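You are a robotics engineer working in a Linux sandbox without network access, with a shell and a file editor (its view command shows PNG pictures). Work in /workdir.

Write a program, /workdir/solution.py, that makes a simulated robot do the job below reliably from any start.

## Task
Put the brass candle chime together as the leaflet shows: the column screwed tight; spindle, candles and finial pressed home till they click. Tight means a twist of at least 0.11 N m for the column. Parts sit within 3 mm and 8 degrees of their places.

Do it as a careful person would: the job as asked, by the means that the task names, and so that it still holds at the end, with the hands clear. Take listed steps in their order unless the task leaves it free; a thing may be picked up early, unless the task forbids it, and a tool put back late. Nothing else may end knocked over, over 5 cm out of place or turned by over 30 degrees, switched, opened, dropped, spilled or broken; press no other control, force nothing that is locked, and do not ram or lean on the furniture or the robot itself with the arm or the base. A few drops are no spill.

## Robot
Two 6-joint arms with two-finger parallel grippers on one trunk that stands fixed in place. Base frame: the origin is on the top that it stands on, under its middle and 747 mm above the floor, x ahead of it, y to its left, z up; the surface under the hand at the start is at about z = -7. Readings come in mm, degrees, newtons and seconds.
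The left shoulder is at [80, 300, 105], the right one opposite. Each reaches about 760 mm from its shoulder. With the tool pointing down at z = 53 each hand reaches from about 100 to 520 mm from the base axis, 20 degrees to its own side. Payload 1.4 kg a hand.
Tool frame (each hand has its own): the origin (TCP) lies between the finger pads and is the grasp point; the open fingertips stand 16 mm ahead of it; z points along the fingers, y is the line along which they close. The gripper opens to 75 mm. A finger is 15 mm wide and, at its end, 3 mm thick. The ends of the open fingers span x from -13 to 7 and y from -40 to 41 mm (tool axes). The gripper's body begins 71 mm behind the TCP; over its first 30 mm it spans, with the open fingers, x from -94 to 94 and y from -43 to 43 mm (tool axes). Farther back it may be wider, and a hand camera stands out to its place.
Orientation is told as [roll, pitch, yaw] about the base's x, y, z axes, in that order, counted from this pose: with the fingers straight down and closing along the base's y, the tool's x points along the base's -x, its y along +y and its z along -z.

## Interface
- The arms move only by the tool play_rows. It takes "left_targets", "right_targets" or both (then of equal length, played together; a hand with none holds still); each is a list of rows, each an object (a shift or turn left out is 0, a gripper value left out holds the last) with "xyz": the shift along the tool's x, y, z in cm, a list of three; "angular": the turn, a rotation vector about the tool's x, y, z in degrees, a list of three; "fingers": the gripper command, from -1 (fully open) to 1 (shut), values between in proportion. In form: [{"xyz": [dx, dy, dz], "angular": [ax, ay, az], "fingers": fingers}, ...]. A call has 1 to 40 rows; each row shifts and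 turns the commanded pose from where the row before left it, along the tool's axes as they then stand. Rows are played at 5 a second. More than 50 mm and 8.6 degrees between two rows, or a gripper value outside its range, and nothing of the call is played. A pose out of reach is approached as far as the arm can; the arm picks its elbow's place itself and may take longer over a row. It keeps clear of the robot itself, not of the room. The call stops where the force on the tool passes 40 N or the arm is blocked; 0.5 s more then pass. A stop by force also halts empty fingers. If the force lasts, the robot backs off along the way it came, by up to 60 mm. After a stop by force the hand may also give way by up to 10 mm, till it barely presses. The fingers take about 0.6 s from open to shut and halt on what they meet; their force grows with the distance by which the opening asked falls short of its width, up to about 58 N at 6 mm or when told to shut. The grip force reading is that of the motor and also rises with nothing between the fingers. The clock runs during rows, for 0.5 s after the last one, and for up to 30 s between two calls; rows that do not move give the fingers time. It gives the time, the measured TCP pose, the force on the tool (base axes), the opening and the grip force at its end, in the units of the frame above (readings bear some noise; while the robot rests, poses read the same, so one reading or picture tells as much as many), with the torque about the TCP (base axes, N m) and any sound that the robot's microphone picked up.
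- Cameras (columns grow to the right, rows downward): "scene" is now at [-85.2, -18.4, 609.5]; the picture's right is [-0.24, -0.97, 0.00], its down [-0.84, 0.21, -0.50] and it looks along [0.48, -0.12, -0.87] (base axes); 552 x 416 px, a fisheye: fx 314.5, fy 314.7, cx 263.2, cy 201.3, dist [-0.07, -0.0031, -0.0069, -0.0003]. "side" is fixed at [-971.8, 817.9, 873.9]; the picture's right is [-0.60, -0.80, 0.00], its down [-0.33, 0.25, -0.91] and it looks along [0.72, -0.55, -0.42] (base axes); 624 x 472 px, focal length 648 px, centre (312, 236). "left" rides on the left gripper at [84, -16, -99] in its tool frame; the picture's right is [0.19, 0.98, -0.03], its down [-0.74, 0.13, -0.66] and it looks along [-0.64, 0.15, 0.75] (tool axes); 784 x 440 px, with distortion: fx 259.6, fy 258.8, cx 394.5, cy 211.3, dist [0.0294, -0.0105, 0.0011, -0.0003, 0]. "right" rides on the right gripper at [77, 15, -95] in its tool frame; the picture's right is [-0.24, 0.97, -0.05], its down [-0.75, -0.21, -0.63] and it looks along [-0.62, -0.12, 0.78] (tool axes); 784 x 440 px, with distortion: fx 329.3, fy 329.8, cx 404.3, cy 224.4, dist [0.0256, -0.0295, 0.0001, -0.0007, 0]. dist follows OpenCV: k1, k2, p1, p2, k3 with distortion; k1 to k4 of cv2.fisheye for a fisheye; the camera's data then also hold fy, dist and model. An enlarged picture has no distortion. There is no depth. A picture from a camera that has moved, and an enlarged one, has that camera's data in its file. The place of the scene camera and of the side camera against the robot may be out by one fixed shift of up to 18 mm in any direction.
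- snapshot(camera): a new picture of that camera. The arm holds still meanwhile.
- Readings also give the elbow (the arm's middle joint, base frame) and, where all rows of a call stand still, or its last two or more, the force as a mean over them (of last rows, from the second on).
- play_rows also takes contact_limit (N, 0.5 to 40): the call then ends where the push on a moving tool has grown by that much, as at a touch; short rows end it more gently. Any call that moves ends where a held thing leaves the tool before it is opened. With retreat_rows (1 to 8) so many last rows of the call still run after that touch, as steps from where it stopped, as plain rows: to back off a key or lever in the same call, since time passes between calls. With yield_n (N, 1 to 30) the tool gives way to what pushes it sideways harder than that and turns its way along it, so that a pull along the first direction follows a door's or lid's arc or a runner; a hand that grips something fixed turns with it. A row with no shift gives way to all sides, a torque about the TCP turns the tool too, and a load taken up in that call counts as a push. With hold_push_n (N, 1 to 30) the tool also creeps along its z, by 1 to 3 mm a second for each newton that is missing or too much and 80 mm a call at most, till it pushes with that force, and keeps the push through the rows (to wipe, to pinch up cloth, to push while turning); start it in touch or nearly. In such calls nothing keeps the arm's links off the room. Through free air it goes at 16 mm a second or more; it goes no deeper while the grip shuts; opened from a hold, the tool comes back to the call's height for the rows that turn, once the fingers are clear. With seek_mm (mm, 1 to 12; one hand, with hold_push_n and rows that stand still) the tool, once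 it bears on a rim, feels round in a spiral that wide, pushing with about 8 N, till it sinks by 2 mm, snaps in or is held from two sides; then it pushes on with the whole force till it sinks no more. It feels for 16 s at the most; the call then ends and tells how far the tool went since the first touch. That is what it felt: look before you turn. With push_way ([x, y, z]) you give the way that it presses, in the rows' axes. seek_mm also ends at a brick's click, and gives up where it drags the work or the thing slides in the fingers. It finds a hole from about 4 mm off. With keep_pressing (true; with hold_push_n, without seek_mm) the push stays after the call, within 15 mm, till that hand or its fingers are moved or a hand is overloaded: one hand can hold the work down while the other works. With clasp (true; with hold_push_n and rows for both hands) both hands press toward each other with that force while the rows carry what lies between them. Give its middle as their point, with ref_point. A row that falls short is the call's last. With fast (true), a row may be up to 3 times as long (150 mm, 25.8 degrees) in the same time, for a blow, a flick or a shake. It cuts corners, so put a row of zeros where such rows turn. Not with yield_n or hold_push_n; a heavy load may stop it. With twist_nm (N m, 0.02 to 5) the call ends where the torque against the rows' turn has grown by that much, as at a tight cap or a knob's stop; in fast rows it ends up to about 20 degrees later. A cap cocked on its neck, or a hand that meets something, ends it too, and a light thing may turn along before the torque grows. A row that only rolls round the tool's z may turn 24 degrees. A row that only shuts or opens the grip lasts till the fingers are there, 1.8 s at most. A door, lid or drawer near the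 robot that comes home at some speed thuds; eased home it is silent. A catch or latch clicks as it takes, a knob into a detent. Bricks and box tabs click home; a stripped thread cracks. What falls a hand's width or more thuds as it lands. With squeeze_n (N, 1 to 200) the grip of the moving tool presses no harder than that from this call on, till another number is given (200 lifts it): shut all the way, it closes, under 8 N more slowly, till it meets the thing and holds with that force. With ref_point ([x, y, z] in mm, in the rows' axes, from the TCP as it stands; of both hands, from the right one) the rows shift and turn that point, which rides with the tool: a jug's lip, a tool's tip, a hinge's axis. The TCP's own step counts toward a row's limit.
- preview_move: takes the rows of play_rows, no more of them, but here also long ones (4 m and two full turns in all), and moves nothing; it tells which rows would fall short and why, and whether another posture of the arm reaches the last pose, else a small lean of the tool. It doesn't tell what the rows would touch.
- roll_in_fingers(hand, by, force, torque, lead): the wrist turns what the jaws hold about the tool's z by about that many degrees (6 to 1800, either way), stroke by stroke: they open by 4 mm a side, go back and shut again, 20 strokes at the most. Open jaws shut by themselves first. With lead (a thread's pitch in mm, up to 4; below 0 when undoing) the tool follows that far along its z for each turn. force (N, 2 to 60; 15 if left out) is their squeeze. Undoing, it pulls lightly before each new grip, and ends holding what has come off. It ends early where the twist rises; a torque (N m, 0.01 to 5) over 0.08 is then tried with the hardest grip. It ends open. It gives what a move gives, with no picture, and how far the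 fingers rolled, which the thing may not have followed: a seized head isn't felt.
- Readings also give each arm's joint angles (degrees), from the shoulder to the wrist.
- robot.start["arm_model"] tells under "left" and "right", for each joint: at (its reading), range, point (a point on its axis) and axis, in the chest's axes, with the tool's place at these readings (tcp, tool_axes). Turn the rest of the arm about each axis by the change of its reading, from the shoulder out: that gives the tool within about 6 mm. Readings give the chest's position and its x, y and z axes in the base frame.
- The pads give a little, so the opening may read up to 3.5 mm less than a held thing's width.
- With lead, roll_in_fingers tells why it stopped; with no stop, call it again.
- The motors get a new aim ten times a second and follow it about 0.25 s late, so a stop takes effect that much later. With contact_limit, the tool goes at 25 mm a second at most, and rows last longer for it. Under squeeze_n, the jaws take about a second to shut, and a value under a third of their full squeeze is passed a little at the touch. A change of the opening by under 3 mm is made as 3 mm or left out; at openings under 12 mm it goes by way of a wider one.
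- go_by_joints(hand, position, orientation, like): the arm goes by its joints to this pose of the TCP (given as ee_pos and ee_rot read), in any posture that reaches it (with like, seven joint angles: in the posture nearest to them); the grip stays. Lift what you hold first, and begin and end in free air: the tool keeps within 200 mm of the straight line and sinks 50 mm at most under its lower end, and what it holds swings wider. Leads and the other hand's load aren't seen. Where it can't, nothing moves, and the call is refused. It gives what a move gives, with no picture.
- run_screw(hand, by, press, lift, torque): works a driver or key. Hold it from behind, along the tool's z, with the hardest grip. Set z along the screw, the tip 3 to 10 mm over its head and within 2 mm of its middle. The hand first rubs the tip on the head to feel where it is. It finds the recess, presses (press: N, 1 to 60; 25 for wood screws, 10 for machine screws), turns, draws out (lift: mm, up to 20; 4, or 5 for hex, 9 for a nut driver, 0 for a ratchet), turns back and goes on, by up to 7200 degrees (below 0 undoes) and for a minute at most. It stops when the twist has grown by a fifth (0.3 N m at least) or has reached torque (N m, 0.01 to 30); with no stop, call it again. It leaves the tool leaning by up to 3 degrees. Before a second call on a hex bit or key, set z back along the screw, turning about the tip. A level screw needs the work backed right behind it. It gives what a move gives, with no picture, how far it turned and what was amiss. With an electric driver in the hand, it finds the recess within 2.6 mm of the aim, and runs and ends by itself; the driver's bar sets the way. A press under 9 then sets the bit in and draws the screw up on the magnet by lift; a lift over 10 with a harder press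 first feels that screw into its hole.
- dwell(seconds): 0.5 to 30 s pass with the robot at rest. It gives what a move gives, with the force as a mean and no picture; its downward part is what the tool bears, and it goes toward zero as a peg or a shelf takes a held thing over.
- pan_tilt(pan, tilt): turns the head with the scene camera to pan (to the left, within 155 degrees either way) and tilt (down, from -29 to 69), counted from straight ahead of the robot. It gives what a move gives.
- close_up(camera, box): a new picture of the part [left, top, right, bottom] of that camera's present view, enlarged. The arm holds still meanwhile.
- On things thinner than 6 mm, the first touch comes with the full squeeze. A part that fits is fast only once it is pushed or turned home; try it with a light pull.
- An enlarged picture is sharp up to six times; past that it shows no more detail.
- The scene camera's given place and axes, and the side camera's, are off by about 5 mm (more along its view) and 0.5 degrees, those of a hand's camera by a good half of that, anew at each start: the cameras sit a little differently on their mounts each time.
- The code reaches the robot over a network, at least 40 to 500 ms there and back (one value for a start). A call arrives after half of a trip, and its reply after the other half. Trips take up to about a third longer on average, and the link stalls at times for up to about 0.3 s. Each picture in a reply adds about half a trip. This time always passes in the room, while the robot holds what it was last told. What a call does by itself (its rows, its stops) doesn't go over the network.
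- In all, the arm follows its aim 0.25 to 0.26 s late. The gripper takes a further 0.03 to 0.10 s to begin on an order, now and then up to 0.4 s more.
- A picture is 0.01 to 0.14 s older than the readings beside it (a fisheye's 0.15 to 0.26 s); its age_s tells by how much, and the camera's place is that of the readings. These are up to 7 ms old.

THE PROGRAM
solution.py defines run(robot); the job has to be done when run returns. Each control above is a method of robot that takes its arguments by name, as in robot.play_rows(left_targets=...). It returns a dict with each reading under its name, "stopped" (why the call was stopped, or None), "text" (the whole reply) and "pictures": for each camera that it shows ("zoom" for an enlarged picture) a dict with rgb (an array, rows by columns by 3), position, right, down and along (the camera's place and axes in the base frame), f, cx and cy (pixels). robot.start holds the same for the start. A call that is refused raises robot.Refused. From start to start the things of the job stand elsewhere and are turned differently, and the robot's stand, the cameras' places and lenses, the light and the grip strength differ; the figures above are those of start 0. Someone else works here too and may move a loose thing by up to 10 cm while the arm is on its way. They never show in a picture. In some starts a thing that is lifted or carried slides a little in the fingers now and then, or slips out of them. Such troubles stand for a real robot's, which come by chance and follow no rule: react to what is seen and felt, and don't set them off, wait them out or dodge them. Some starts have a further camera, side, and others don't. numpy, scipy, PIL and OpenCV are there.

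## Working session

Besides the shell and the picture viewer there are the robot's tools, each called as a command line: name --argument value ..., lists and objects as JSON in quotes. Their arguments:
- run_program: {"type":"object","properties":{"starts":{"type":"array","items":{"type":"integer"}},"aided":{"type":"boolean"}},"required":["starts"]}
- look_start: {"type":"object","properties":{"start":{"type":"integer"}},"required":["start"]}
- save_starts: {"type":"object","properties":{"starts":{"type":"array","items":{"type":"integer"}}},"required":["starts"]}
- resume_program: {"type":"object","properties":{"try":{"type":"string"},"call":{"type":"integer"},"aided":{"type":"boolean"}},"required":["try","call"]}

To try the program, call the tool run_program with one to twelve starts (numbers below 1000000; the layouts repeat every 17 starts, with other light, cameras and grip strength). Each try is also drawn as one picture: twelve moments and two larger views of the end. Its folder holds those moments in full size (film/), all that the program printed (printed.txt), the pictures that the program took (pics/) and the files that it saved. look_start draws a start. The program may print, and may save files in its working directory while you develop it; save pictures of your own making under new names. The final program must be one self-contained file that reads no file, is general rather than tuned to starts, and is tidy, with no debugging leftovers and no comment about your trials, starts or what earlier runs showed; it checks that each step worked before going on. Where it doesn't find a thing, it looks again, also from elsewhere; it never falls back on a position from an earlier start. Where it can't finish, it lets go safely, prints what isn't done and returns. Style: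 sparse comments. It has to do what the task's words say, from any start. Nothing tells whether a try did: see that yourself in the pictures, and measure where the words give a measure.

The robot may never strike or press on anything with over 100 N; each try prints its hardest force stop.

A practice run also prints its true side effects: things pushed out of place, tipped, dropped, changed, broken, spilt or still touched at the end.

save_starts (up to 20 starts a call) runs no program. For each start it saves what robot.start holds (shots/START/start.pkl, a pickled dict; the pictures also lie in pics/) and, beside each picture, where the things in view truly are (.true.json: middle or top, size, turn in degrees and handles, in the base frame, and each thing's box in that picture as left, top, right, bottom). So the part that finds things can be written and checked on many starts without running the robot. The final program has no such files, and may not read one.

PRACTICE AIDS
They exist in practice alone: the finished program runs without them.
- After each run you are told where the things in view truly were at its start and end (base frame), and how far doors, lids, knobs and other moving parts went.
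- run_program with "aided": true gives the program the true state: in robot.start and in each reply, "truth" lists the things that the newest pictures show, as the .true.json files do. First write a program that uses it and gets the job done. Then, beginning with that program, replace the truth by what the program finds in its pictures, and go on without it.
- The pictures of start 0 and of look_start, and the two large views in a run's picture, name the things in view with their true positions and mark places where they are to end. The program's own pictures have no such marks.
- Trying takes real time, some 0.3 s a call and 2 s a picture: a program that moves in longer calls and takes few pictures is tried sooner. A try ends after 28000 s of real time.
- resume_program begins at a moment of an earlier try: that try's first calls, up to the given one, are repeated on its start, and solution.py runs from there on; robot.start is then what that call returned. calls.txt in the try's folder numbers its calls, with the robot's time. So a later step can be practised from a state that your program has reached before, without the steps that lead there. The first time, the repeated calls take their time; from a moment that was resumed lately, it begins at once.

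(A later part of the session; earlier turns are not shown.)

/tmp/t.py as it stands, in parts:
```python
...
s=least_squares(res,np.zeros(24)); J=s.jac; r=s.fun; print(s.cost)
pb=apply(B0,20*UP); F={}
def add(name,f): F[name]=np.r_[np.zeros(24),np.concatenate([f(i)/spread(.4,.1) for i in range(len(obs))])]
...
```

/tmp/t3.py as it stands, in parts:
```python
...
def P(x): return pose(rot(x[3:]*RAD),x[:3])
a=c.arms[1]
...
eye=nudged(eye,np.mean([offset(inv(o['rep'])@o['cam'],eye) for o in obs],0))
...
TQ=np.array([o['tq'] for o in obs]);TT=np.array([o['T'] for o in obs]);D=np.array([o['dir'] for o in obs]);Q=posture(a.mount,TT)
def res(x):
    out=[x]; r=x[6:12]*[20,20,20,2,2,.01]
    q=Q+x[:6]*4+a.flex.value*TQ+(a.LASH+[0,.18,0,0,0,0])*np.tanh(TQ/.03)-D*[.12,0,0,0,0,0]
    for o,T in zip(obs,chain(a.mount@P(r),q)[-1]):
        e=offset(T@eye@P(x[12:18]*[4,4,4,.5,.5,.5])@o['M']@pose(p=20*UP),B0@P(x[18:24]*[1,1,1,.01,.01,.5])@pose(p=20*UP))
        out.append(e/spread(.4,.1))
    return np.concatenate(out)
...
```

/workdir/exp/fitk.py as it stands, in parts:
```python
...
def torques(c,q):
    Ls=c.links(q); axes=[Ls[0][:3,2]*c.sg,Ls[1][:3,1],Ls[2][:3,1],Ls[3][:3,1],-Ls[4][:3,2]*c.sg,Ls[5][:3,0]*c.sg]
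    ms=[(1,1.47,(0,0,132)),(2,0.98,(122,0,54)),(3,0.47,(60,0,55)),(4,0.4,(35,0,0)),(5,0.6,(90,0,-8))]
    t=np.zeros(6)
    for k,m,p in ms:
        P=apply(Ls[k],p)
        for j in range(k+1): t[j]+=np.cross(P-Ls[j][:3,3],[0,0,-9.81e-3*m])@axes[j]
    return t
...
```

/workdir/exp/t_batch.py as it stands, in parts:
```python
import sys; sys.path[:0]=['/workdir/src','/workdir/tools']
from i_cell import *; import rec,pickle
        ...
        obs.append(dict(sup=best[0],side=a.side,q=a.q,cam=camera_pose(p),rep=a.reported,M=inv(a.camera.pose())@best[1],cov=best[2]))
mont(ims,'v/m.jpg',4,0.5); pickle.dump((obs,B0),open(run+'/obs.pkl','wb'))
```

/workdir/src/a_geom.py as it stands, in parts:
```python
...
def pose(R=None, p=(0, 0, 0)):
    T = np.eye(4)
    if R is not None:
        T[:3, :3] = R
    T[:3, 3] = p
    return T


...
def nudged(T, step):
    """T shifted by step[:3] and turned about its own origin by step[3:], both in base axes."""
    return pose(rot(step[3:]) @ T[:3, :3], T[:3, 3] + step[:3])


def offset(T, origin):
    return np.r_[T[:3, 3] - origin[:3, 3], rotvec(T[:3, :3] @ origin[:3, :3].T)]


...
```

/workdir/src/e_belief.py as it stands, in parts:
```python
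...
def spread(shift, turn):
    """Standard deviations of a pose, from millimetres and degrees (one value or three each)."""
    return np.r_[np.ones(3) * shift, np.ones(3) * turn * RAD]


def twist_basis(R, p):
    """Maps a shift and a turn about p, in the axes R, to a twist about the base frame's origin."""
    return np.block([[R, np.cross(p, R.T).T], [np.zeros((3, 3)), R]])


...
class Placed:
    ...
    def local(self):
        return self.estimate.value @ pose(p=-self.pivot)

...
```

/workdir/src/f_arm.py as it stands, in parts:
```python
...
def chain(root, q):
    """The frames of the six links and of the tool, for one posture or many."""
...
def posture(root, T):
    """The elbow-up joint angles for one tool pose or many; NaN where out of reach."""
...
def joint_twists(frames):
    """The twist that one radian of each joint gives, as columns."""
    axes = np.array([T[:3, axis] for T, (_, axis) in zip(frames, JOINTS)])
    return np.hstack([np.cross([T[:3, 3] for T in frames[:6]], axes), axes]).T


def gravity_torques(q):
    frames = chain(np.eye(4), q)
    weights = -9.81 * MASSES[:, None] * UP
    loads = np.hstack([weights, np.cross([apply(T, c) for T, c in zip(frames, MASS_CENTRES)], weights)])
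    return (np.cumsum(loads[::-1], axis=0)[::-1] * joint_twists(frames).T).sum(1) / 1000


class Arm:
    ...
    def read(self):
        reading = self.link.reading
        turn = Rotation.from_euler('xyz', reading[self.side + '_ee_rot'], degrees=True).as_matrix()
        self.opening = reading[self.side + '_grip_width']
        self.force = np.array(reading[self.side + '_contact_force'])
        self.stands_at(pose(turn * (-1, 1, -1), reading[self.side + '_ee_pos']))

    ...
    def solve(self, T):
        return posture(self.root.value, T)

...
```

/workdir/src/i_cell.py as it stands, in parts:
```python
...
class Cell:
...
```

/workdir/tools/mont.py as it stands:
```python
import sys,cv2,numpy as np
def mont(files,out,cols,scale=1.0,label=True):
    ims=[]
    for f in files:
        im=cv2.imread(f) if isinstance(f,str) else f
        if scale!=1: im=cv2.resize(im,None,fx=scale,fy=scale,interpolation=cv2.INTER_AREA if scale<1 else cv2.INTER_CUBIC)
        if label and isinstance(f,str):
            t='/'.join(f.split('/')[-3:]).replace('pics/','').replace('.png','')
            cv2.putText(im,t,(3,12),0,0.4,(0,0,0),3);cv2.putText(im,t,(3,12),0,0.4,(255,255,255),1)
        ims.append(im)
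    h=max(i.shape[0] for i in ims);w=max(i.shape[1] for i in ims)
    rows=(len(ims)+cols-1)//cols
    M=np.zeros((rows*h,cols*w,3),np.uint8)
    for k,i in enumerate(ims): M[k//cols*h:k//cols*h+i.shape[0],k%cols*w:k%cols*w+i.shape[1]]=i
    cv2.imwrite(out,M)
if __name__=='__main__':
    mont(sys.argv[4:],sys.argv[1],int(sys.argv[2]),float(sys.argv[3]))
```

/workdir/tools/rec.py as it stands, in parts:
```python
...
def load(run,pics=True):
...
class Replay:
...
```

```bash
cd /workdir && python3 - <<'E'
s=open('/tmp/t.py').read(); s=s[:s.index('pb=apply')]
s+='''
x=s.x
rows=[]
for i,o in enumerate(obs):
    e=-s.fun[24+6*i:30+6*i]*spread(.4,.1/RAD)
    fr=chain(a.mount,Q[i]); J=np.linalg.solve(twist_basis(np.eye(3),fr[-1][:3,3]),joint_twists(fr))*RAD
    true=B0@inv(eye@P(x[12:18]*[4,4,4,.5,.5,.5])@o['M'])
    dq=posture(a.mount@P(x[6:12]*[0,0,0,2,2,.01]),true)-(Q[i]+a.flex.value*TQ[i]+(a.LASH+[0,.18,0,0,0,0])*np.tanh(TQ[i]/.03)-D[i]*[.12,0,0,0,0,0])
    rows.append(np.r_[i,e[:3]+x[6:9]*20,np.linalg.solve(J,[21,0,-5,0,0,0]),dq-x[:6]*4])
rows=np.array(rows); np.set_printoptions(precision=1); print(rows[np.argsort(rows[:,1])])
'''
open('/tmp/t3.py','w').write(s)
E
python3 /tmp/t3.py runs/009_start17
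```

```text
1154.440125129327
[[ 28.   10.3   1.1  -4.3  -8.5  -6.5   5.  -15.9   1.8 -19.3  -5.   -3.4   2.6  -8.9   1.5 -11.2]
 [ 16.   14.2   4.2  -3.1   6.4  -0.8   0.5 -11.6   2.2  13.3   5.5  -1.3   0.9  -9.9   1.8  11.8]
 [  4.   14.8   0.9  -5.6   5.4   5.1   2.5 -12.   -4.6   5.2   4.6   3.4   2.1  -9.3  -4.1   4.9]
 [ 29.   14.9   1.4  -5.5 -12.2  -3.8   3.3  -8.4   6.5 -13.6 -10.1  -2.2   2.4  -6.5   5.4 -11. ]
 [ 35.   15.9   2.8  -4.2 -12.   -3.5   3.3  -7.7   9.2 -11.   -9.7  -1.5   2.3  -6.4   7.4  -8.6]
 [ 30.   17.7   1.4  -4.8 -14.6  -0.3   2.2  -7.4   6.7 -14.1 -11.6   0.2   1.9  -5.9   4.9 -11.4]
 [ 11.   17.8  -0.   -6.2 -12.4   0.3   1.3  -1.7   6.  -10.9 -11.    0.8   1.3  -1.5   4.5  -9.7]
 [ 10.   18.1  -0.1  -5.8 -11.2  -4.    3.8  -9.    5.7 -13.4 -10.5  -2.5   3.1  -7.6   5.2 -12.1]
 [ 15.   18.4   1.7  -6.    3.9   5.2   1.8  -9.2  -3.2   3.1   5.2   4.6   1.5  -8.8  -4.5   4.2]
 [  3.   18.5   1.   -6.1   1.6   3.3   0.8  -6.3  -0.6   2.6   2.5   3.2   0.8  -7.   -1.    4.4]
 [  5.   18.5   1.9  -6.7   3.5   3.2  -0.4  -4.5  -0.5   3.9   3.4   2.5   0.3  -4.6  -0.2   4. ]
 [ 12.   18.7   0.9  -5.6 -11.6   1.    2.   -6.5   9.9  -6.9  -9.8   2.2   1.6  -6.2   8.2  -6.3]
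 [ 32.   18.9  -0.4  -5.9  -7.7   1.7   0.8  -4.3   2.6  -7.5  -6.7   2.    0.8  -3.9   1.8  -6.6]
 [ 18.   19.    1.3  -5.5  -1.2   4.   -0.8  -2.5   0.5  -1.4  -0.4   3.5  -0.5  -2.8   0.   -0.3]
 [ 33.   19.1  -0.4  -5.8  -6.4   1.5   0.4  -2.5   1.1  -6.3  -5.9   1.6   0.4  -2.4   0.6  -6. ]
 [ 23.   19.3   0.2  -4.8  -0.7   4.5  -4.2  -0.2   0.1  -0.7  -0.6   3.9  -3.7  -0.3   0.1  -0.6]
 [ 19.   19.5  -1.1  -6.   -0.6   4.1  -1.4  -2.7   0.1  -0.6  -0.5   3.5  -1.   -2.6  -0.1  -0.3]
 [ 14.   19.8   3.4  -3.6 -16.9   3.8   1.3  -1.9  12.5 -11.8  -8.9   3.3   1.7  -2.9   6.1  -6.4]
 [ 31.   19.8  -1.   -6.1  -9.8   0.3   2.   -7.8   4.  -10.6  -8.3   0.6   2.   -6.8   2.8  -8.9]
 [ 24.   19.8   0.2  -5.5  -2.7   3.3  -2.5  -0.6   0.1  -2.7  -2.5   3.2  -2.4  -0.7   0.   -2.6]
 [  2.   20.   -0.7  -5.6  -3.3   3.   -0.1  -3.    1.5  -2.9  -2.2   2.8  -0.   -2.8   0.5  -2.2]
 [ 25.   20.    0.4  -5.6  -3.4   3.2  -1.5  -1.2   1.3  -3.2  -3.    3.3  -1.5  -1.2   0.9  -3. ]
 [ 17.   20.2   2.3  -4.7   2.2   3.7  -1.3  -5.9  -0.5   4.1   2.6   2.9  -0.9  -6.6  -0.6   5.2]
 [  6.   20.2   1.2  -4.8   1.3   4.2  -4.3  -0.6   0.1   1.5   1.3   3.7  -3.9  -0.8   0.4   1.5]
 [  0.   20.3   0.6  -4.4  -7.4  -5.7   4.   -7.4   1.6 -11.5  -8.3  -5.2   3.6  -7.5   1.8 -12.4]
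 [  1.   20.6  -0.1  -5.3  -3.8   3.4  -0.7  -3.2   2.1  -3.2  -3.5   3.3  -0.6  -3.2   1.7  -3.1]
 [ 34.   20.6   0.7  -4.9  -5.7   1.    1.2  -5.2   3.3  -5.5  -5.4   1.3   0.9  -5.    2.9  -5.4]
 [ 26.   20.7  -0.3  -5.3  -3.3   3.   -1.3  -2.4   0.8  -3.3  -2.8   3.1  -1.4  -2.2   0.2  -2.9]
 [ 13.   20.9   0.1  -5.4  -8.6   3.1   1.6  -6.5   6.3  -6.1  -7.6   2.8   2.   -6.5   5.2  -5.6]
 [  7.   21.    1.3  -5.5  -1.2   4.7  -4.7   0.9  -0.1  -1.5  -0.9   4.3  -4.4   0.4  -0.1  -1.1]
 [ 21.   21.2   1.9  -5.    0.2   4.7  -3.5  -1.5   0.    0.3   0.6   4.2  -3.2  -2.3   0.1   1.3]
 [ 22.   21.3   2.   -4.8   0.8   4.3  -2.7  -2.4   0.1   1.1   1.1   3.6  -2.3  -2.9   0.3   1.6]
 [  9.   21.3  -1.1  -5.1  -3.1   1.7  -1.1  -1.4   0.4  -3.1  -2.8   1.8  -1.   -1.4  -0.2  -3.1]
 [ 20.   21.4   2.1  -4.7  -0.7   4.9  -3.1  -0.9  -0.1  -1.1   0.1   4.3  -2.9  -1.9  -0.1   0.3]
 [ 27.   21.5  -0.1  -4.8  -4.3   0.3   1.   -3.8   0.8  -4.9  -4.3   0.4   0.9  -3.8   0.4  -5. ]
 [  8.   22.3  -1.1  -4.1  -3.3   0.6   0.1  -4.   -0.6  -4.6  -3.4   0.5   0.1  -4.   -1.   -4.7]]
```

```bash
cd /workdir && python3 - <<'E'
s=open('/tmp/t.py').read(); s=s[:s.index('def res(x)')]
s+='''
def JJ(q):
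    fr=chain(a.mount,q); ax=np.stack([fr[k][:,:3,JOINTS[k][1]] for k in range(6)],1); p=np.stack([fr[-1][:,:3,3]-fr[k][:,:3,3] for k in range(6)],1)
    return np.concatenate([np.cross(ax,p)/1000,ax],2).transpose(0,2,1)
MM=np.array([o['M'] for o in obs])
for mode in sys.argv[2:]:
  def res(x,pr=0):
    out=[x]; r=x[6:12]*[20,20,20,2,2,.01]; ex=x[24:]
    err=x[:6]*4+a.flex.value*TQ+(a.LASH+[0,.18,0,0,0,0])*np.tanh(TQ/.03)-D*[.12,0,0,0,0,0]
    w=np.r_[1,1,1,[.3*np.exp(ex[1])]*3]; lam=.01*np.exp(ex[0]) if 'd' in mode else 1e-5
    tw=np.r_[r[:3]/1000,r[3:]*RAD*('r' in mode)]*w
    def step(q):
        J=JJ(q)*w[:,None]; Jt=J.transpose(0,2,1)
        d=(Jt@np.linalg.solve(J@Jt+lam**2*np.eye(6),tw[None,:,None]))[...,0]/RAD
        if 'c' in mode: d=d*np.minimum(1,11*np.exp(.3*ex[2])/abs(d).max(1))[:,None]
        if 'n' in mode: d=d*np.minimum(1,15*np.exp(.3*ex[2])/norm(d,axis=1))[:,None]
        return d
    d=0
    for it in range(5): d=step(Q+err*(ex[3]*('f' in mode)+('1' in mode))+d*(ex[4]*('f' in mode)+('2' in mode)))
    for o,T in zip(obs,chain(a.mount@P(np.r_[ex[5:8]*3,r[3:]*('r' not in mode)]),Q+err+d)[-1]):
        e=offset(T@eye@P(x[12:18]*[4,4,4,.5,.5,.5])@o['M']@pose(p=20*UP),B0@P(x[18:24]*[1,1,1,.01,.01,.5])@pose(p=20*UP))
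        out.append(e/spread(.4,.1))
    return np.concatenate(out)
  x0=np.zeros(32);x0[6]=1;x0[3]=1
  s=least_squares(res,x0,max_nfev=25);x=s.x;print(mode,round(s.cost),x[:6]*4,x[6:12]*[20,20,20,2,2,0],x[24:],s.fun[32:].reshape(-1,6).std(0)*[.4,.4,.4,.1,.1,.1])
'''
open('/tmp/t3.py','w').write(s)
E
python3 /tmp/t3.py runs/009_start17 0 1 12 f fd fc fn fdr
```

```text
0 969 [-1.25  0.8  -0.14  4.68  1.9  -2.09] [  8.73   0.42 -10.03  -0.43  -1.51  -0.  ] [0.   0.   0.   0.   0.   2.88 0.7  0.97] [2.31 1.11 0.58 0.17 0.23 0.14]
1 1103 [-1.1   0.66 -0.04  4.49  1.94 -2.04] [  4.29  -4.25 -17.93  -0.46  -1.27  -0.  ] [ 0.   -0.   -0.   -0.    0.    4.16  2.    3.35] [2.38 1.17 0.71 0.19 0.25 0.18]
12 1106 [-1.41  0.72  0.11  4.4   1.89 -2.05] [ 9.36  5.04 -1.51 -0.32 -1.39 -0.  ] [-0.   -0.   -0.    0.   -0.    2.27 -0.61 -1.17] [2.3  1.25 0.88 0.21 0.22 0.21]
f 931 [-1.13  0.97 -0.26  4.82  1.85 -2.12] [ 14.05   2.58 -11.99  -0.28  -1.7   -0.  ] [-0.   -0.    0.    0.08  0.43  1.35 -0.09  1.54] [2.22 1.13 0.67 0.17 0.22 0.15]
fd 672 [-0.8   0.5  -0.15  4.96  1.87 -2.12] [ 23.14   3.38 -23.93  -0.39  -1.47  -0.  ] [ 1.11  1.01 -0.    0.44  0.32 -0.48 -0.46  5.04] [1.43 1.22 0.55 0.21 0.24 0.15]
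fc 440 [-0.77  0.53 -0.17  4.99  1.88 -2.14] [22.13  1.57 -5.27 -0.4  -1.5  -0.  ] [ 0.   -0.   -0.02  0.46  0.35 -0.21 -0.04 -0.67] [1.18 0.75 0.49 0.18 0.24 0.14]
fn 458 [-0.98  0.56 -0.23  5.02  1.89 -2.16] [20.04  3.27 -2.19 -0.4  -1.49 -0.  ] [ 0.    0.   -0.07  0.34  0.22  0.21 -0.31 -1.55] [1.16 0.83 0.42 0.18 0.25 0.13]
fdr 889 [-1.12  0.23 -0.24  5.24  1.99 -2.11] [ 18.69   4.62 -19.23  -0.32  -1.4    0.  ] [ 1.35  1.88  0.   -0.01  0.13  0.58 -0.23  4.49] [1.31 1.29 1.5  0.21 0.22 0.13]
```

```bash
cd /workdir && python3 - <<'E'
s=open('/tmp/t.py').read(); s=s[:s.index('def res(x)')]
s+='''
def JJ(q):
    fr=chain(a.mount,q); ax=np.stack([fr[k][:,:3,JOINTS[k][1]] for k in range(6)],1); p=np.stack([fr[-1][:,:3,3]-fr[k][:,:3,3] for k in range(6)],1)
    return np.concatenate([np.cross(ax,p)/1000,ax],2).transpose(0,2,1),fr[-1]
MM=np.array([o['M'] for o in obs])
def off(A,B): return np.hstack([A[:,:3,3]-B[:,:3,3],Rotation.from_matrix(A[:,:3,:3]@B[:,:3,:3].transpose(0,2,1)).as_rotvec()])
for mode in sys.argv[2:]:
  use=abs(np.linalg.solve(JJ(Q)[0],np.array([.021,0,-.005,0,0,0])[None,:,None])[...,0]).max(1)/RAD<(7 if 's' in mode else 99)
  def res(x,pr=0):
    r=x[6:12]*[20,20,20,2,2,.01]; ex=x[24:]
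    EM=eye@P(x[12:18]*[4,4,4,.5,.5,.5])@MM
    qt=posture(a.mount,B0@P(x[18:24]*[1,1,1,.01,.01,.5])@np.linalg.inv(EM))
    err=x[:6]*4+a.flex.value*TQ+(a.LASH+[0,.18,0,0,0,0])*np.tanh(TQ/.03)-D*[.12,0,0,0,0,0]
    q=qt-err; goal=a.mount@inv(P(r))@inv(a.mount)@chain(a.mount,q)[-1]
    w=np.r_[1,1,1,[.3*np.exp(ex[1])]*3]; lam=.02*np.exp(ex[0])
    if 't' in mode: q=qt
    q0=q
    for it in range(int(mode[0])):
        J,T=JJ(q);J=J*w[:,None]; Jt=J.transpose(0,2,1); tw=off(goal,T)*[.001,.001,.001,1,1,1]*w
        d=(Jt@np.linalg.solve(J@Jt+lam**2*np.eye(6),tw[:,:,None]))[...,0]/RAD
        if 'c' in mode: d=d*np.minimum(1,11/int(mode[0])*np.exp(.3*ex[2])/abs(d).max(1))[:,None]
        q=q+d
    T=chain(a.mount,q)[-1] if mode[0]!='0' else goal
    e=off(T@EM@pose(p=20*UP),TT@EM@pose(p=20*UP))[use]
    if pr: np.set_printoptions(precision=1);print(np.hstack([e/spread(1,1),Q[use].round(),(qt-Q)[use]]))
    return np.r_[x,(e/spread(.4,.1)).ravel()]
  x0=np.zeros(32);x0[6]=1;x0[3]=1
  s=least_squares(res,x0,max_nfev=25);x=s.x;print(mode,use.sum(),round(s.cost),x[:6]*4,x[6:12]*[20,20,20,2,2,0],x[24:27],x[18:21],s.fun[32:].reshape(-1,6).std(0)*[.4,.4,.4,.1,.1,.1]);res(x,'p' in mode)
'''
open('/tmp/t3.py','w').write(s)
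E
python3 /tmp/t3.py runs/009_start17 0 1 1t 2 2t 1c 1tc 3c 0sp
```

```text
0 36 1073 [-1.05  0.95 -0.27  4.89  1.86 -2.09] [18.81  1.53 -6.6  -0.21 -1.76 -0.  ] [0. 0. 0.] [-0.36  0.47 -0.25] [2.42 1.29 0.7  0.16 0.23 0.13]
1 36 809 [-1.59  0.44 -0.12  5.07  1.88 -2.1 ] [15.96  2.03 -5.89 -0.28 -1.6   0.  ] [1.1  1.12 0.  ] [-3.38  3.38  0.55] [1.53 1.62 0.61 0.16 0.23 0.16]
1t 36 918 [-1.32  0.35 -0.17  5.06  1.99 -0.93] [16.63  1.14 -5.2  -0.3  -1.38 -0.  ] [0.93 0.55 0.  ] [-2.48  3.36  1.16] [1.66 1.65 0.6  0.18 0.25 0.2 ]
2 36 775 [-1.35  0.59 -0.29  5.11  1.84 -2.11] [17.11  1.94 -6.41 -0.25 -1.61  0.  ] [1.25 0.93 0.  ] [-2.04  2.12  0.08] [1.56 1.55 0.59 0.16 0.23 0.16]
2t 36 807 [-1.2   0.7  -0.33  5.11  1.84 -1.8 ] [17.94  2.85 -6.78 -0.19 -1.65 -0.  ] [1.14 0.74 0.  ] [-0.38  2.07 -0.18] [1.73 1.44 0.61 0.17 0.23 0.16]
1c 36 417 [-1.28  0.71 -0.26  5.    1.87 -2.12] [15.9  -0.31 -5.86 -0.28 -1.74 -0.  ] [-1.31 -1.01 -2.55] [-3.26  2.9   0.21] [0.86 0.97 0.63 0.15 0.21 0.16]
1tc 36 918 [-1.32  0.35 -0.17  5.06  1.99 -0.93] [16.63  1.14 -5.19 -0.3  -1.38 -0.  ] [0.93 0.55 0.  ] [-2.48  3.36  1.16] [1.66 1.65 0.6  0.18 0.25 0.2 ]
3c 36 317 [-0.97  0.76 -0.35  5.1   1.84 -2.17] [18.93  0.1  -6.87 -0.24 -1.77 -0.  ] [-1.36  0.17 -1.54] [-1.66  1.34 -0.23] [0.68 0.83 0.58 0.15 0.19 0.14]
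0sp 21 119 [-1.44  0.6  -0.51  5.28  1.94 -2.15] [18.36  2.8  -7.67 -0.29 -1.67 -0.  ] [0. 0. 0.] [-0.63  1.03 -0.01] [0.62 0.54 0.43 0.11 0.19 0.09]
[[  -0.4   -0.8   -0.     0.    -0.    -0.    40.   -24.    31.    48.   -10.   106.    -2.7    3.    -0.2    2.3    1.8   -4.1]
 [   0.4   -0.1    0.4   -0.2    0.     0.    25.   -26.    10.    78.    -1.  -113.    -1.1    2.4    0.1    2.6    0.9   -2.5]
 [  -0.6    0.1    0.     0.1    0.7   -0.2   -7.   -45.    35.    77.    55.    16.     1.6    1.5    1.2   -1.9    0.2    2.6]
 [  -0.5    1.    -0.3    0.1   -0.     0.   -28.   -25.    25.    82.    27.   -91.     1.7    1.5    0.6    0.9    1.8    1.3]
 [   0.2   -0.4   -0.3   -0.1   -0.2    0.2  -22.    17.    -5.    81.    32.   111.    -0.2    2.9   -3.1    4.     2.    -0.7]
 [   1.2    0.4   -0.9    0.1   -0.2   -0.    20.    15.    -0.    81.    34.    21.    -1.7    3.7   -3.6    4.5    0.9   -2.3]
 [  -0.3   -0.3    0.5    0.2   -0.     0.1   72.    19.    -1.    83.   -45.   -38.    -3.5    2.1   -0.3    2.2    0.3   -4.5]
 [   0.1    0.    -0.2   -0.1   -0.1    0.1   64.    18.   -16.    81.   -15.    59.    -2.6    2.8   -1.1    3.9    0.5   -3.8]
 [  -1.1    1.1    0.7   -0.1    0.    -0.   -24.   -14.    38.    51.    59.    76.     0.8    1.9   -0.2   -0.9    1.1    2.4]
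 [  -0.1    0.4    0.1   -0.     0.1   -0.1   10.   -28.    19.    76.    32.   104.    -0.6    2.5   -0.     1.9    0.7   -1.3]
 [   0.4   -0.9   -0.2   -0.    -0.1   -0.2    5.   -20.    18.    79.    -1.   -26.    -0.6    2.7   -0.6    2.6    1.3   -1.3]
 [   1.2    0.5   -0.1   -0.1   -0.2   -0.     7.    -7.    23.    81.    53.   -30.    -0.9    3.3   -2.1    2.2    1.    -0.9]
 [   0.2    0.    -0.5   -0.     0.    -0.1   -2.    -1.    25.    67.    57.    29.    -0.5    3.2   -2.2    2.2    1.3   -0.5]
 [   1.3    0.1    0.    -0.    -0.3    0.    -9.    -6.    18.    81.    47.    79.     0.     2.6   -1.6    1.8    1.6   -0.2]
 [  -0.1   -0.2    0.1    0.    -0.1    0.    11.     9.    -3.    79.    12.    99.    -1.3    3.3   -3.     4.4    1.1   -2. ]
 [  -0.     0.6   -0.4    0.1    0.1    0.1   43.     7.    -2.    82.     2.   102.    -2.5    3.4   -2.2    4.2    0.6   -3.3]
 [  -0.4   -0.2   -0.5   -0.     0.1    0.    45.   -11.    18.    60.     9.    28.    -2.9    3.2   -1.     3.6    1.1   -3.9]
 [  -0.3   -0.1   -0.1   -0.2   -0.    -0.    44.    -8.    17.    66.   -13.   -52.    -2.4    3.2   -1.2    3.2    0.9   -3.5]
 [  -0.5   -0.8    0.8    0.1    0.     0.    78.    -3.    20.    62.   -30.  -112.    -4.     1.7    0.7    2.     1.1   -5.4]
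 [  -0.2   -0.7    0.2   -0.1    0.1    0.    64.   -24.    23.    81.    -6.   110.    -4.5    2.3    0.4    2.8    1.    -5.4]
 [  -0.6    0.3    0.6    0.1    0.1    0.    64.   -27.    30.    52.   -34.   106.    -4.1    2.     1.     1.     2.5   -5.7]]
```

```bash
cd /workdir && cat > exp/t_kin.py <<'E'
import sys; sys.path[:0]=['/workdir/src','/workdir/tools']
from i_cell import *; import rec,pickle
from scipy.optimize import least_squares
run=sys.argv[1]
R=rec.Replay(run); c=Cell(R); OBS,B0=pickle.load(open(run+'/obs.pkl','rb'))
def P(x): return pose(rot(x[3:]*RAD),x[:3])
def off(A,B): return np.hstack([A[:,:3,3]-B[...,:3,3],Rotation.from_matrix(A[:,:3,:3]@B[...,:3,:3].swapaxes(-1,-2)).as_rotvec()])
a=c.arms[int(sys.argv[2])]
obs=[o for o in OBS if o['side']==a.side and o['sup']>.62 and o['q'][2]>-55]; eye=a.camera.local()
eye=nudged(eye,np.mean([offset(inv(o['rep'])@o['cam'],eye) for o in obs],0))
pq=np.array([-80*a.inward,-10,0,72,0,0])
for o in [o for o in OBS if o['side']==a.side]: o['tq']=gravity_torques(o['q']); o['T']=o['cam']@inv(eye); o['dir']=np.sign(o['q']-pq); pq=o['q']
TQ=np.array([o['tq'] for o in obs]);TT=np.array([o['T'] for o in obs]);D=np.array([o['dir'] for o in obs]);Q=posture(a.mount,TT);MM=np.array([o['M'] for o in obs])
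FL=np.array([0, 0.04, 0.05, 0.27, 0.5, 0.3]);LA=np.array([0,.2,.1,.1,.09,.03])
for mode in sys.argv[3:]:
  def model(x,Q,TT,TQ,D):
    ex=x[24:]; r=x[6:12]*[20,20,20,2,2,2]
    err=x[:6]*[.4,.4,.4,4,4,4]+(FL+ex[:6]*[.01,.02,.02,.1,.15,.2])*TQ+(LA+ex[6:12]*.06)*np.tanh(TQ/.03)+D*(ex[12:18]*.03-[.12,0,0,0,0,0])
    lim=7*np.exp(.5*ex[18]); root=a.mount@P(r)
    def clip(d):
        if 'n' in mode: return d*np.minimum(1,lim/norm(d,axis=1))[:,None]
        if 'e' in mode: return d.clip(-lim,lim)
        return d*np.minimum(1,lim/abs(d).max(1))[:,None]
    if mode[0]=='A': q=Q+clip(posture(a.mount@inv(P(r)),TT)-Q+1e-9)+err
    if mode[0]=='B': q=Q+err+clip(posture(a.mount,chain(root,Q+err)[-1])-Q-err+1e-9)
    if mode[0]=='C': q=Q+clip(posture(a.mount,chain(root,Q+err)[-1])-Q)
    if mode[0]=='D': q=Q+clip(posture(a.mount@inv(P(r)),TT)-Q+err)
    return chain(a.mount,q)[-1],q
  def res(x,pr=False):
    T,q=model(x,Q,TT,TQ,D)
    e=off(T@eye@P(x[12:18]*[4,4,4,.5,.5,.5])@MM@pose(p=20*UP),B0@P(x[18:24]*[.4,.4,.4,.01,.01,.3])@pose(p=20*UP))
    if pr: np.set_printoptions(precision=1);print(np.hstack([e/spread(1,1),Q.round(),q-Q]))
    return np.r_[x,(e/spread(.4,.1)).ravel()]
  s=least_squares(res,np.zeros(43),max_nfev=30);x=s.x;print(a.side,len(obs),mode,round(s.cost,1),x[:6]*[.4,.4,.4,4,4,4],x[6:12]*[20,20,20,2,2,2],x[12:15]*4,'lim %.1f'%(7*np.exp(.5*x[42])),'rms',s.fun[43:].reshape(-1,6).std(0)*[.4,.4,.4,.1,.1,.1])
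  print('    flex',FL+x[24:30]*[.01,.02,.02,.1,.15,.2],'lash',LA+x[30:36]*.06,'dir',x[36:42]*.03,'home',model(x,a.q[None],a.reported[None],a.torques[None],0)[0][0,:3,3]-a.reported[:3,3]);res(x,'p' in mode)
E
python3 exp/t_kin.py runs/009_start17 1 A B C D An Bn Cn Be; python3 exp/t_kin.py runs/009_start17 0 A B;python3 exp/t_kin.py runs/009_start19 1 B;python3 exp/t_kin.py runs/009_start19 0 B
```

```text
right 36 A 273.7 [-0.3   0.77 -0.35  5.15  1.82 -2.23] [19.2   0.53 -6.89 -0.22 -1.7  -0.73] [ 3.39 -1.08  3.22] lim 7.6 rms [0.54 0.7  0.6  0.16 0.18 0.11]
    flex [-0.    0.03  0.03  0.37  0.48  0.25] lash [ 0.    0.27  0.09  0.01  0.08 -0.04] dir [ 0.02 -0.01  0.01 -0.04 -0.01 -0.02] home [-2.28 -1.92  1.23]
right 36 B 357.5 [ 0.24  0.56 -0.3   5.04  1.91 -2.24] [19.56  0.47 -6.87 -0.29 -1.34 -1.1 ] [ 3.48 -0.55  2.53] lim 8.3 rms [0.75 0.77 0.59 0.21 0.17 0.14]
    flex [0.   0.01 0.05 0.19 0.69 0.28] lash [-0.    0.26  0.09 -0.    0.07 -0.03] dir [ 0.03 -0.03  0.02 -0.06  0.03 -0.01] home [-1.69 -0.62  0.79]
right 36 C 956.4 [-0.04  0.75 -0.07  4.92  1.95 -0.53] [19.02  1.63 -6.76 -0.45 -1.22 -0.94] [0.16 0.84 1.58] lim 14.1 rms [2.1  1.19 0.62 0.23 0.17 0.19]
    flex [ 0.   -0.02  0.03  0.11  0.74  0.29] lash [-0.    0.29  0.1  -0.15 -0.05 -0.01] dir [ 0.03 -0.04  0.   -0.08  0.01 -0.02] home [-1.45  1.46 -0.01]
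right 36 D 778.6 [-0.04  0.99 -0.02  4.91  1.85 -1.29] [18.88  0.78 -6.07 -0.3  -1.65 -0.96] [ 1.56 -0.02  2.34] lim 15.2 rms [1.86 1.17 0.72 0.19 0.17 0.15]
    flex [0.   0.   0.01 0.35 0.5  0.29] lash [-0.    0.28  0.1  -0.11 -0.03 -0.01] dir [ 0.01 -0.02 -0.   -0.07 -0.02 -0.04] home [-1.84 -0.59  0.59]
right 36 An 308.7 [-0.5   0.81 -0.49  5.28  1.83 -2.23] [18.11  1.8  -7.82 -0.16 -1.72 -0.81] [ 3.41 -0.98  3.21] lim 11.1 rms [0.77 0.71 0.51 0.17 0.18 0.12]
    flex [-0.    0.03  0.04  0.39  0.62  0.28] lash [-0.    0.25  0.09 -0.01  0.03 -0.03] dir [ 0.01 -0.01  0.02 -0.05  0.01 -0.02] home [-3.37 -2.24  0.68]
right 36 Bn 398.3 [ 0.09  0.63 -0.38  5.12  1.9  -2.23] [18.31  1.58 -7.27 -0.27 -1.36 -1.23] [ 3.49 -0.41  2.52] lim 12.1 rms [0.92 0.82 0.57 0.22 0.17 0.14]
    flex [0.   0.01 0.05 0.2  0.76 0.3 ] lash [-0.    0.25  0.09 -0.03  0.03 -0.  ] dir [ 0.01 -0.03  0.03 -0.07  0.04 -0.01] home [-2.82 -1.09  0.6 ]
right 36 Cn 956.1 [-0.07  0.79 -0.13  4.96  1.97  0.22] [16.48  3.72 -6.26 -0.44 -1.23 -1.72] [-1.47  0.77  1.78] lim 14.3 rms [2.02 1.23 0.62 0.25 0.18 0.18]
    flex [-0.   -0.03  0.04  0.1   0.81  0.3 ] lash [-0.    0.31  0.1  -0.16 -0.05  0.01] dir [ 0.02 -0.05  0.01 -0.09  0.01 -0.02] home [-4.   -0.39  0.73]
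right 36 Be 1002.2 [ 0.01  0.73 -0.13  4.85  1.93 -2.05] [18.87  0.35 -6.6  -0.45 -1.21 -0.68] [3.35 0.68 1.58] lim 15.0 rms [2.26 1.18 0.64 0.22 0.18 0.19]
    flex [-0.   -0.    0.04  0.15  0.65  0.31] lash [-0.    0.22  0.1  -0.14 -0.03  0.03] dir [ 0.03 -0.01  0.   -0.05  0.01 -0.  ] home [-1.39  0.63 -0.45]
left 13 A 21.9 [-0.02  0.21 -0.02 -3.41  2.28 -1.88] [-11.75  -1.7    1.95   0.02  -0.81  -0.46] [ 1.12 -0.93  3.91] lim 7.0 rms [0.3  0.27 0.22 0.08 0.09 0.05]
    flex [-0.    0.04  0.05  0.28  0.37  0.28] lash [-0.    0.25  0.1   0.1   0.07 -0.02] dir [ 0.01 -0.    0.   -0.01  0.01 -0.  ] home [ 0.73  0.46 -1.29]
left 13 B 32.9 [-0.02  0.24 -0.05 -3.53  2.19 -1.88] [-11.69  -1.7    1.89  -0.05  -0.78  -0.46] [ 1.12 -0.99  3.94] lim 7.0 rms [0.34 0.28 0.34 0.1  0.09 0.07]
    flex [0.   0.04 0.05 0.35 0.41 0.26] lash [-0.    0.29  0.1   0.1   0.07 -0.07] dir [ 0.02  0.01  0.   -0.03 -0.01 -0.01] home [ 1.35  0.25 -2.04]
right 36 B 90.0 [ 0.02  0.06 -0.16  0.41 -1.46  2.02] [ 4.03 -0.75 -1.85 -0.15 -0.86  0.54] [-1.05 -1.31  0.55] lim 7.0 rms [0.27 0.36 0.38 0.1  0.09 0.1 ]
    flex [-0.    0.03  0.06  0.28  0.5   0.26] lash [-0.    0.25  0.1   0.1   0.05 -0.05] dir [-0.01 -0.    0.    0.   -0.03 -0.01] home [ 0.78 -0.18 -0.22]
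left 14 B 32.2 [ 0.02  0.85 -0.63  0.7  -1.58  0.33] [ 0.55  2.71 -2.05  0.3  -1.06  0.46] [0.15 2.28 2.06] lim 7.0 rms [0.26 0.21 0.33 0.06 0.11 0.07]
    flex [0.   0.01 0.04 0.27 0.39 0.28] lash [ 0.    0.07  0.09  0.1   0.12 -0.02] dir [-0.02 -0.01  0.    0.01 -0.01 -0.02] home [-1.53  1.25  0.61]
```

```bash
cd /workdir
python3 tools/mont.py v/m.jpg 2 1 runs/009_start1[79]/pics/01[23]_zoom.png
```

```text
(no output)
```

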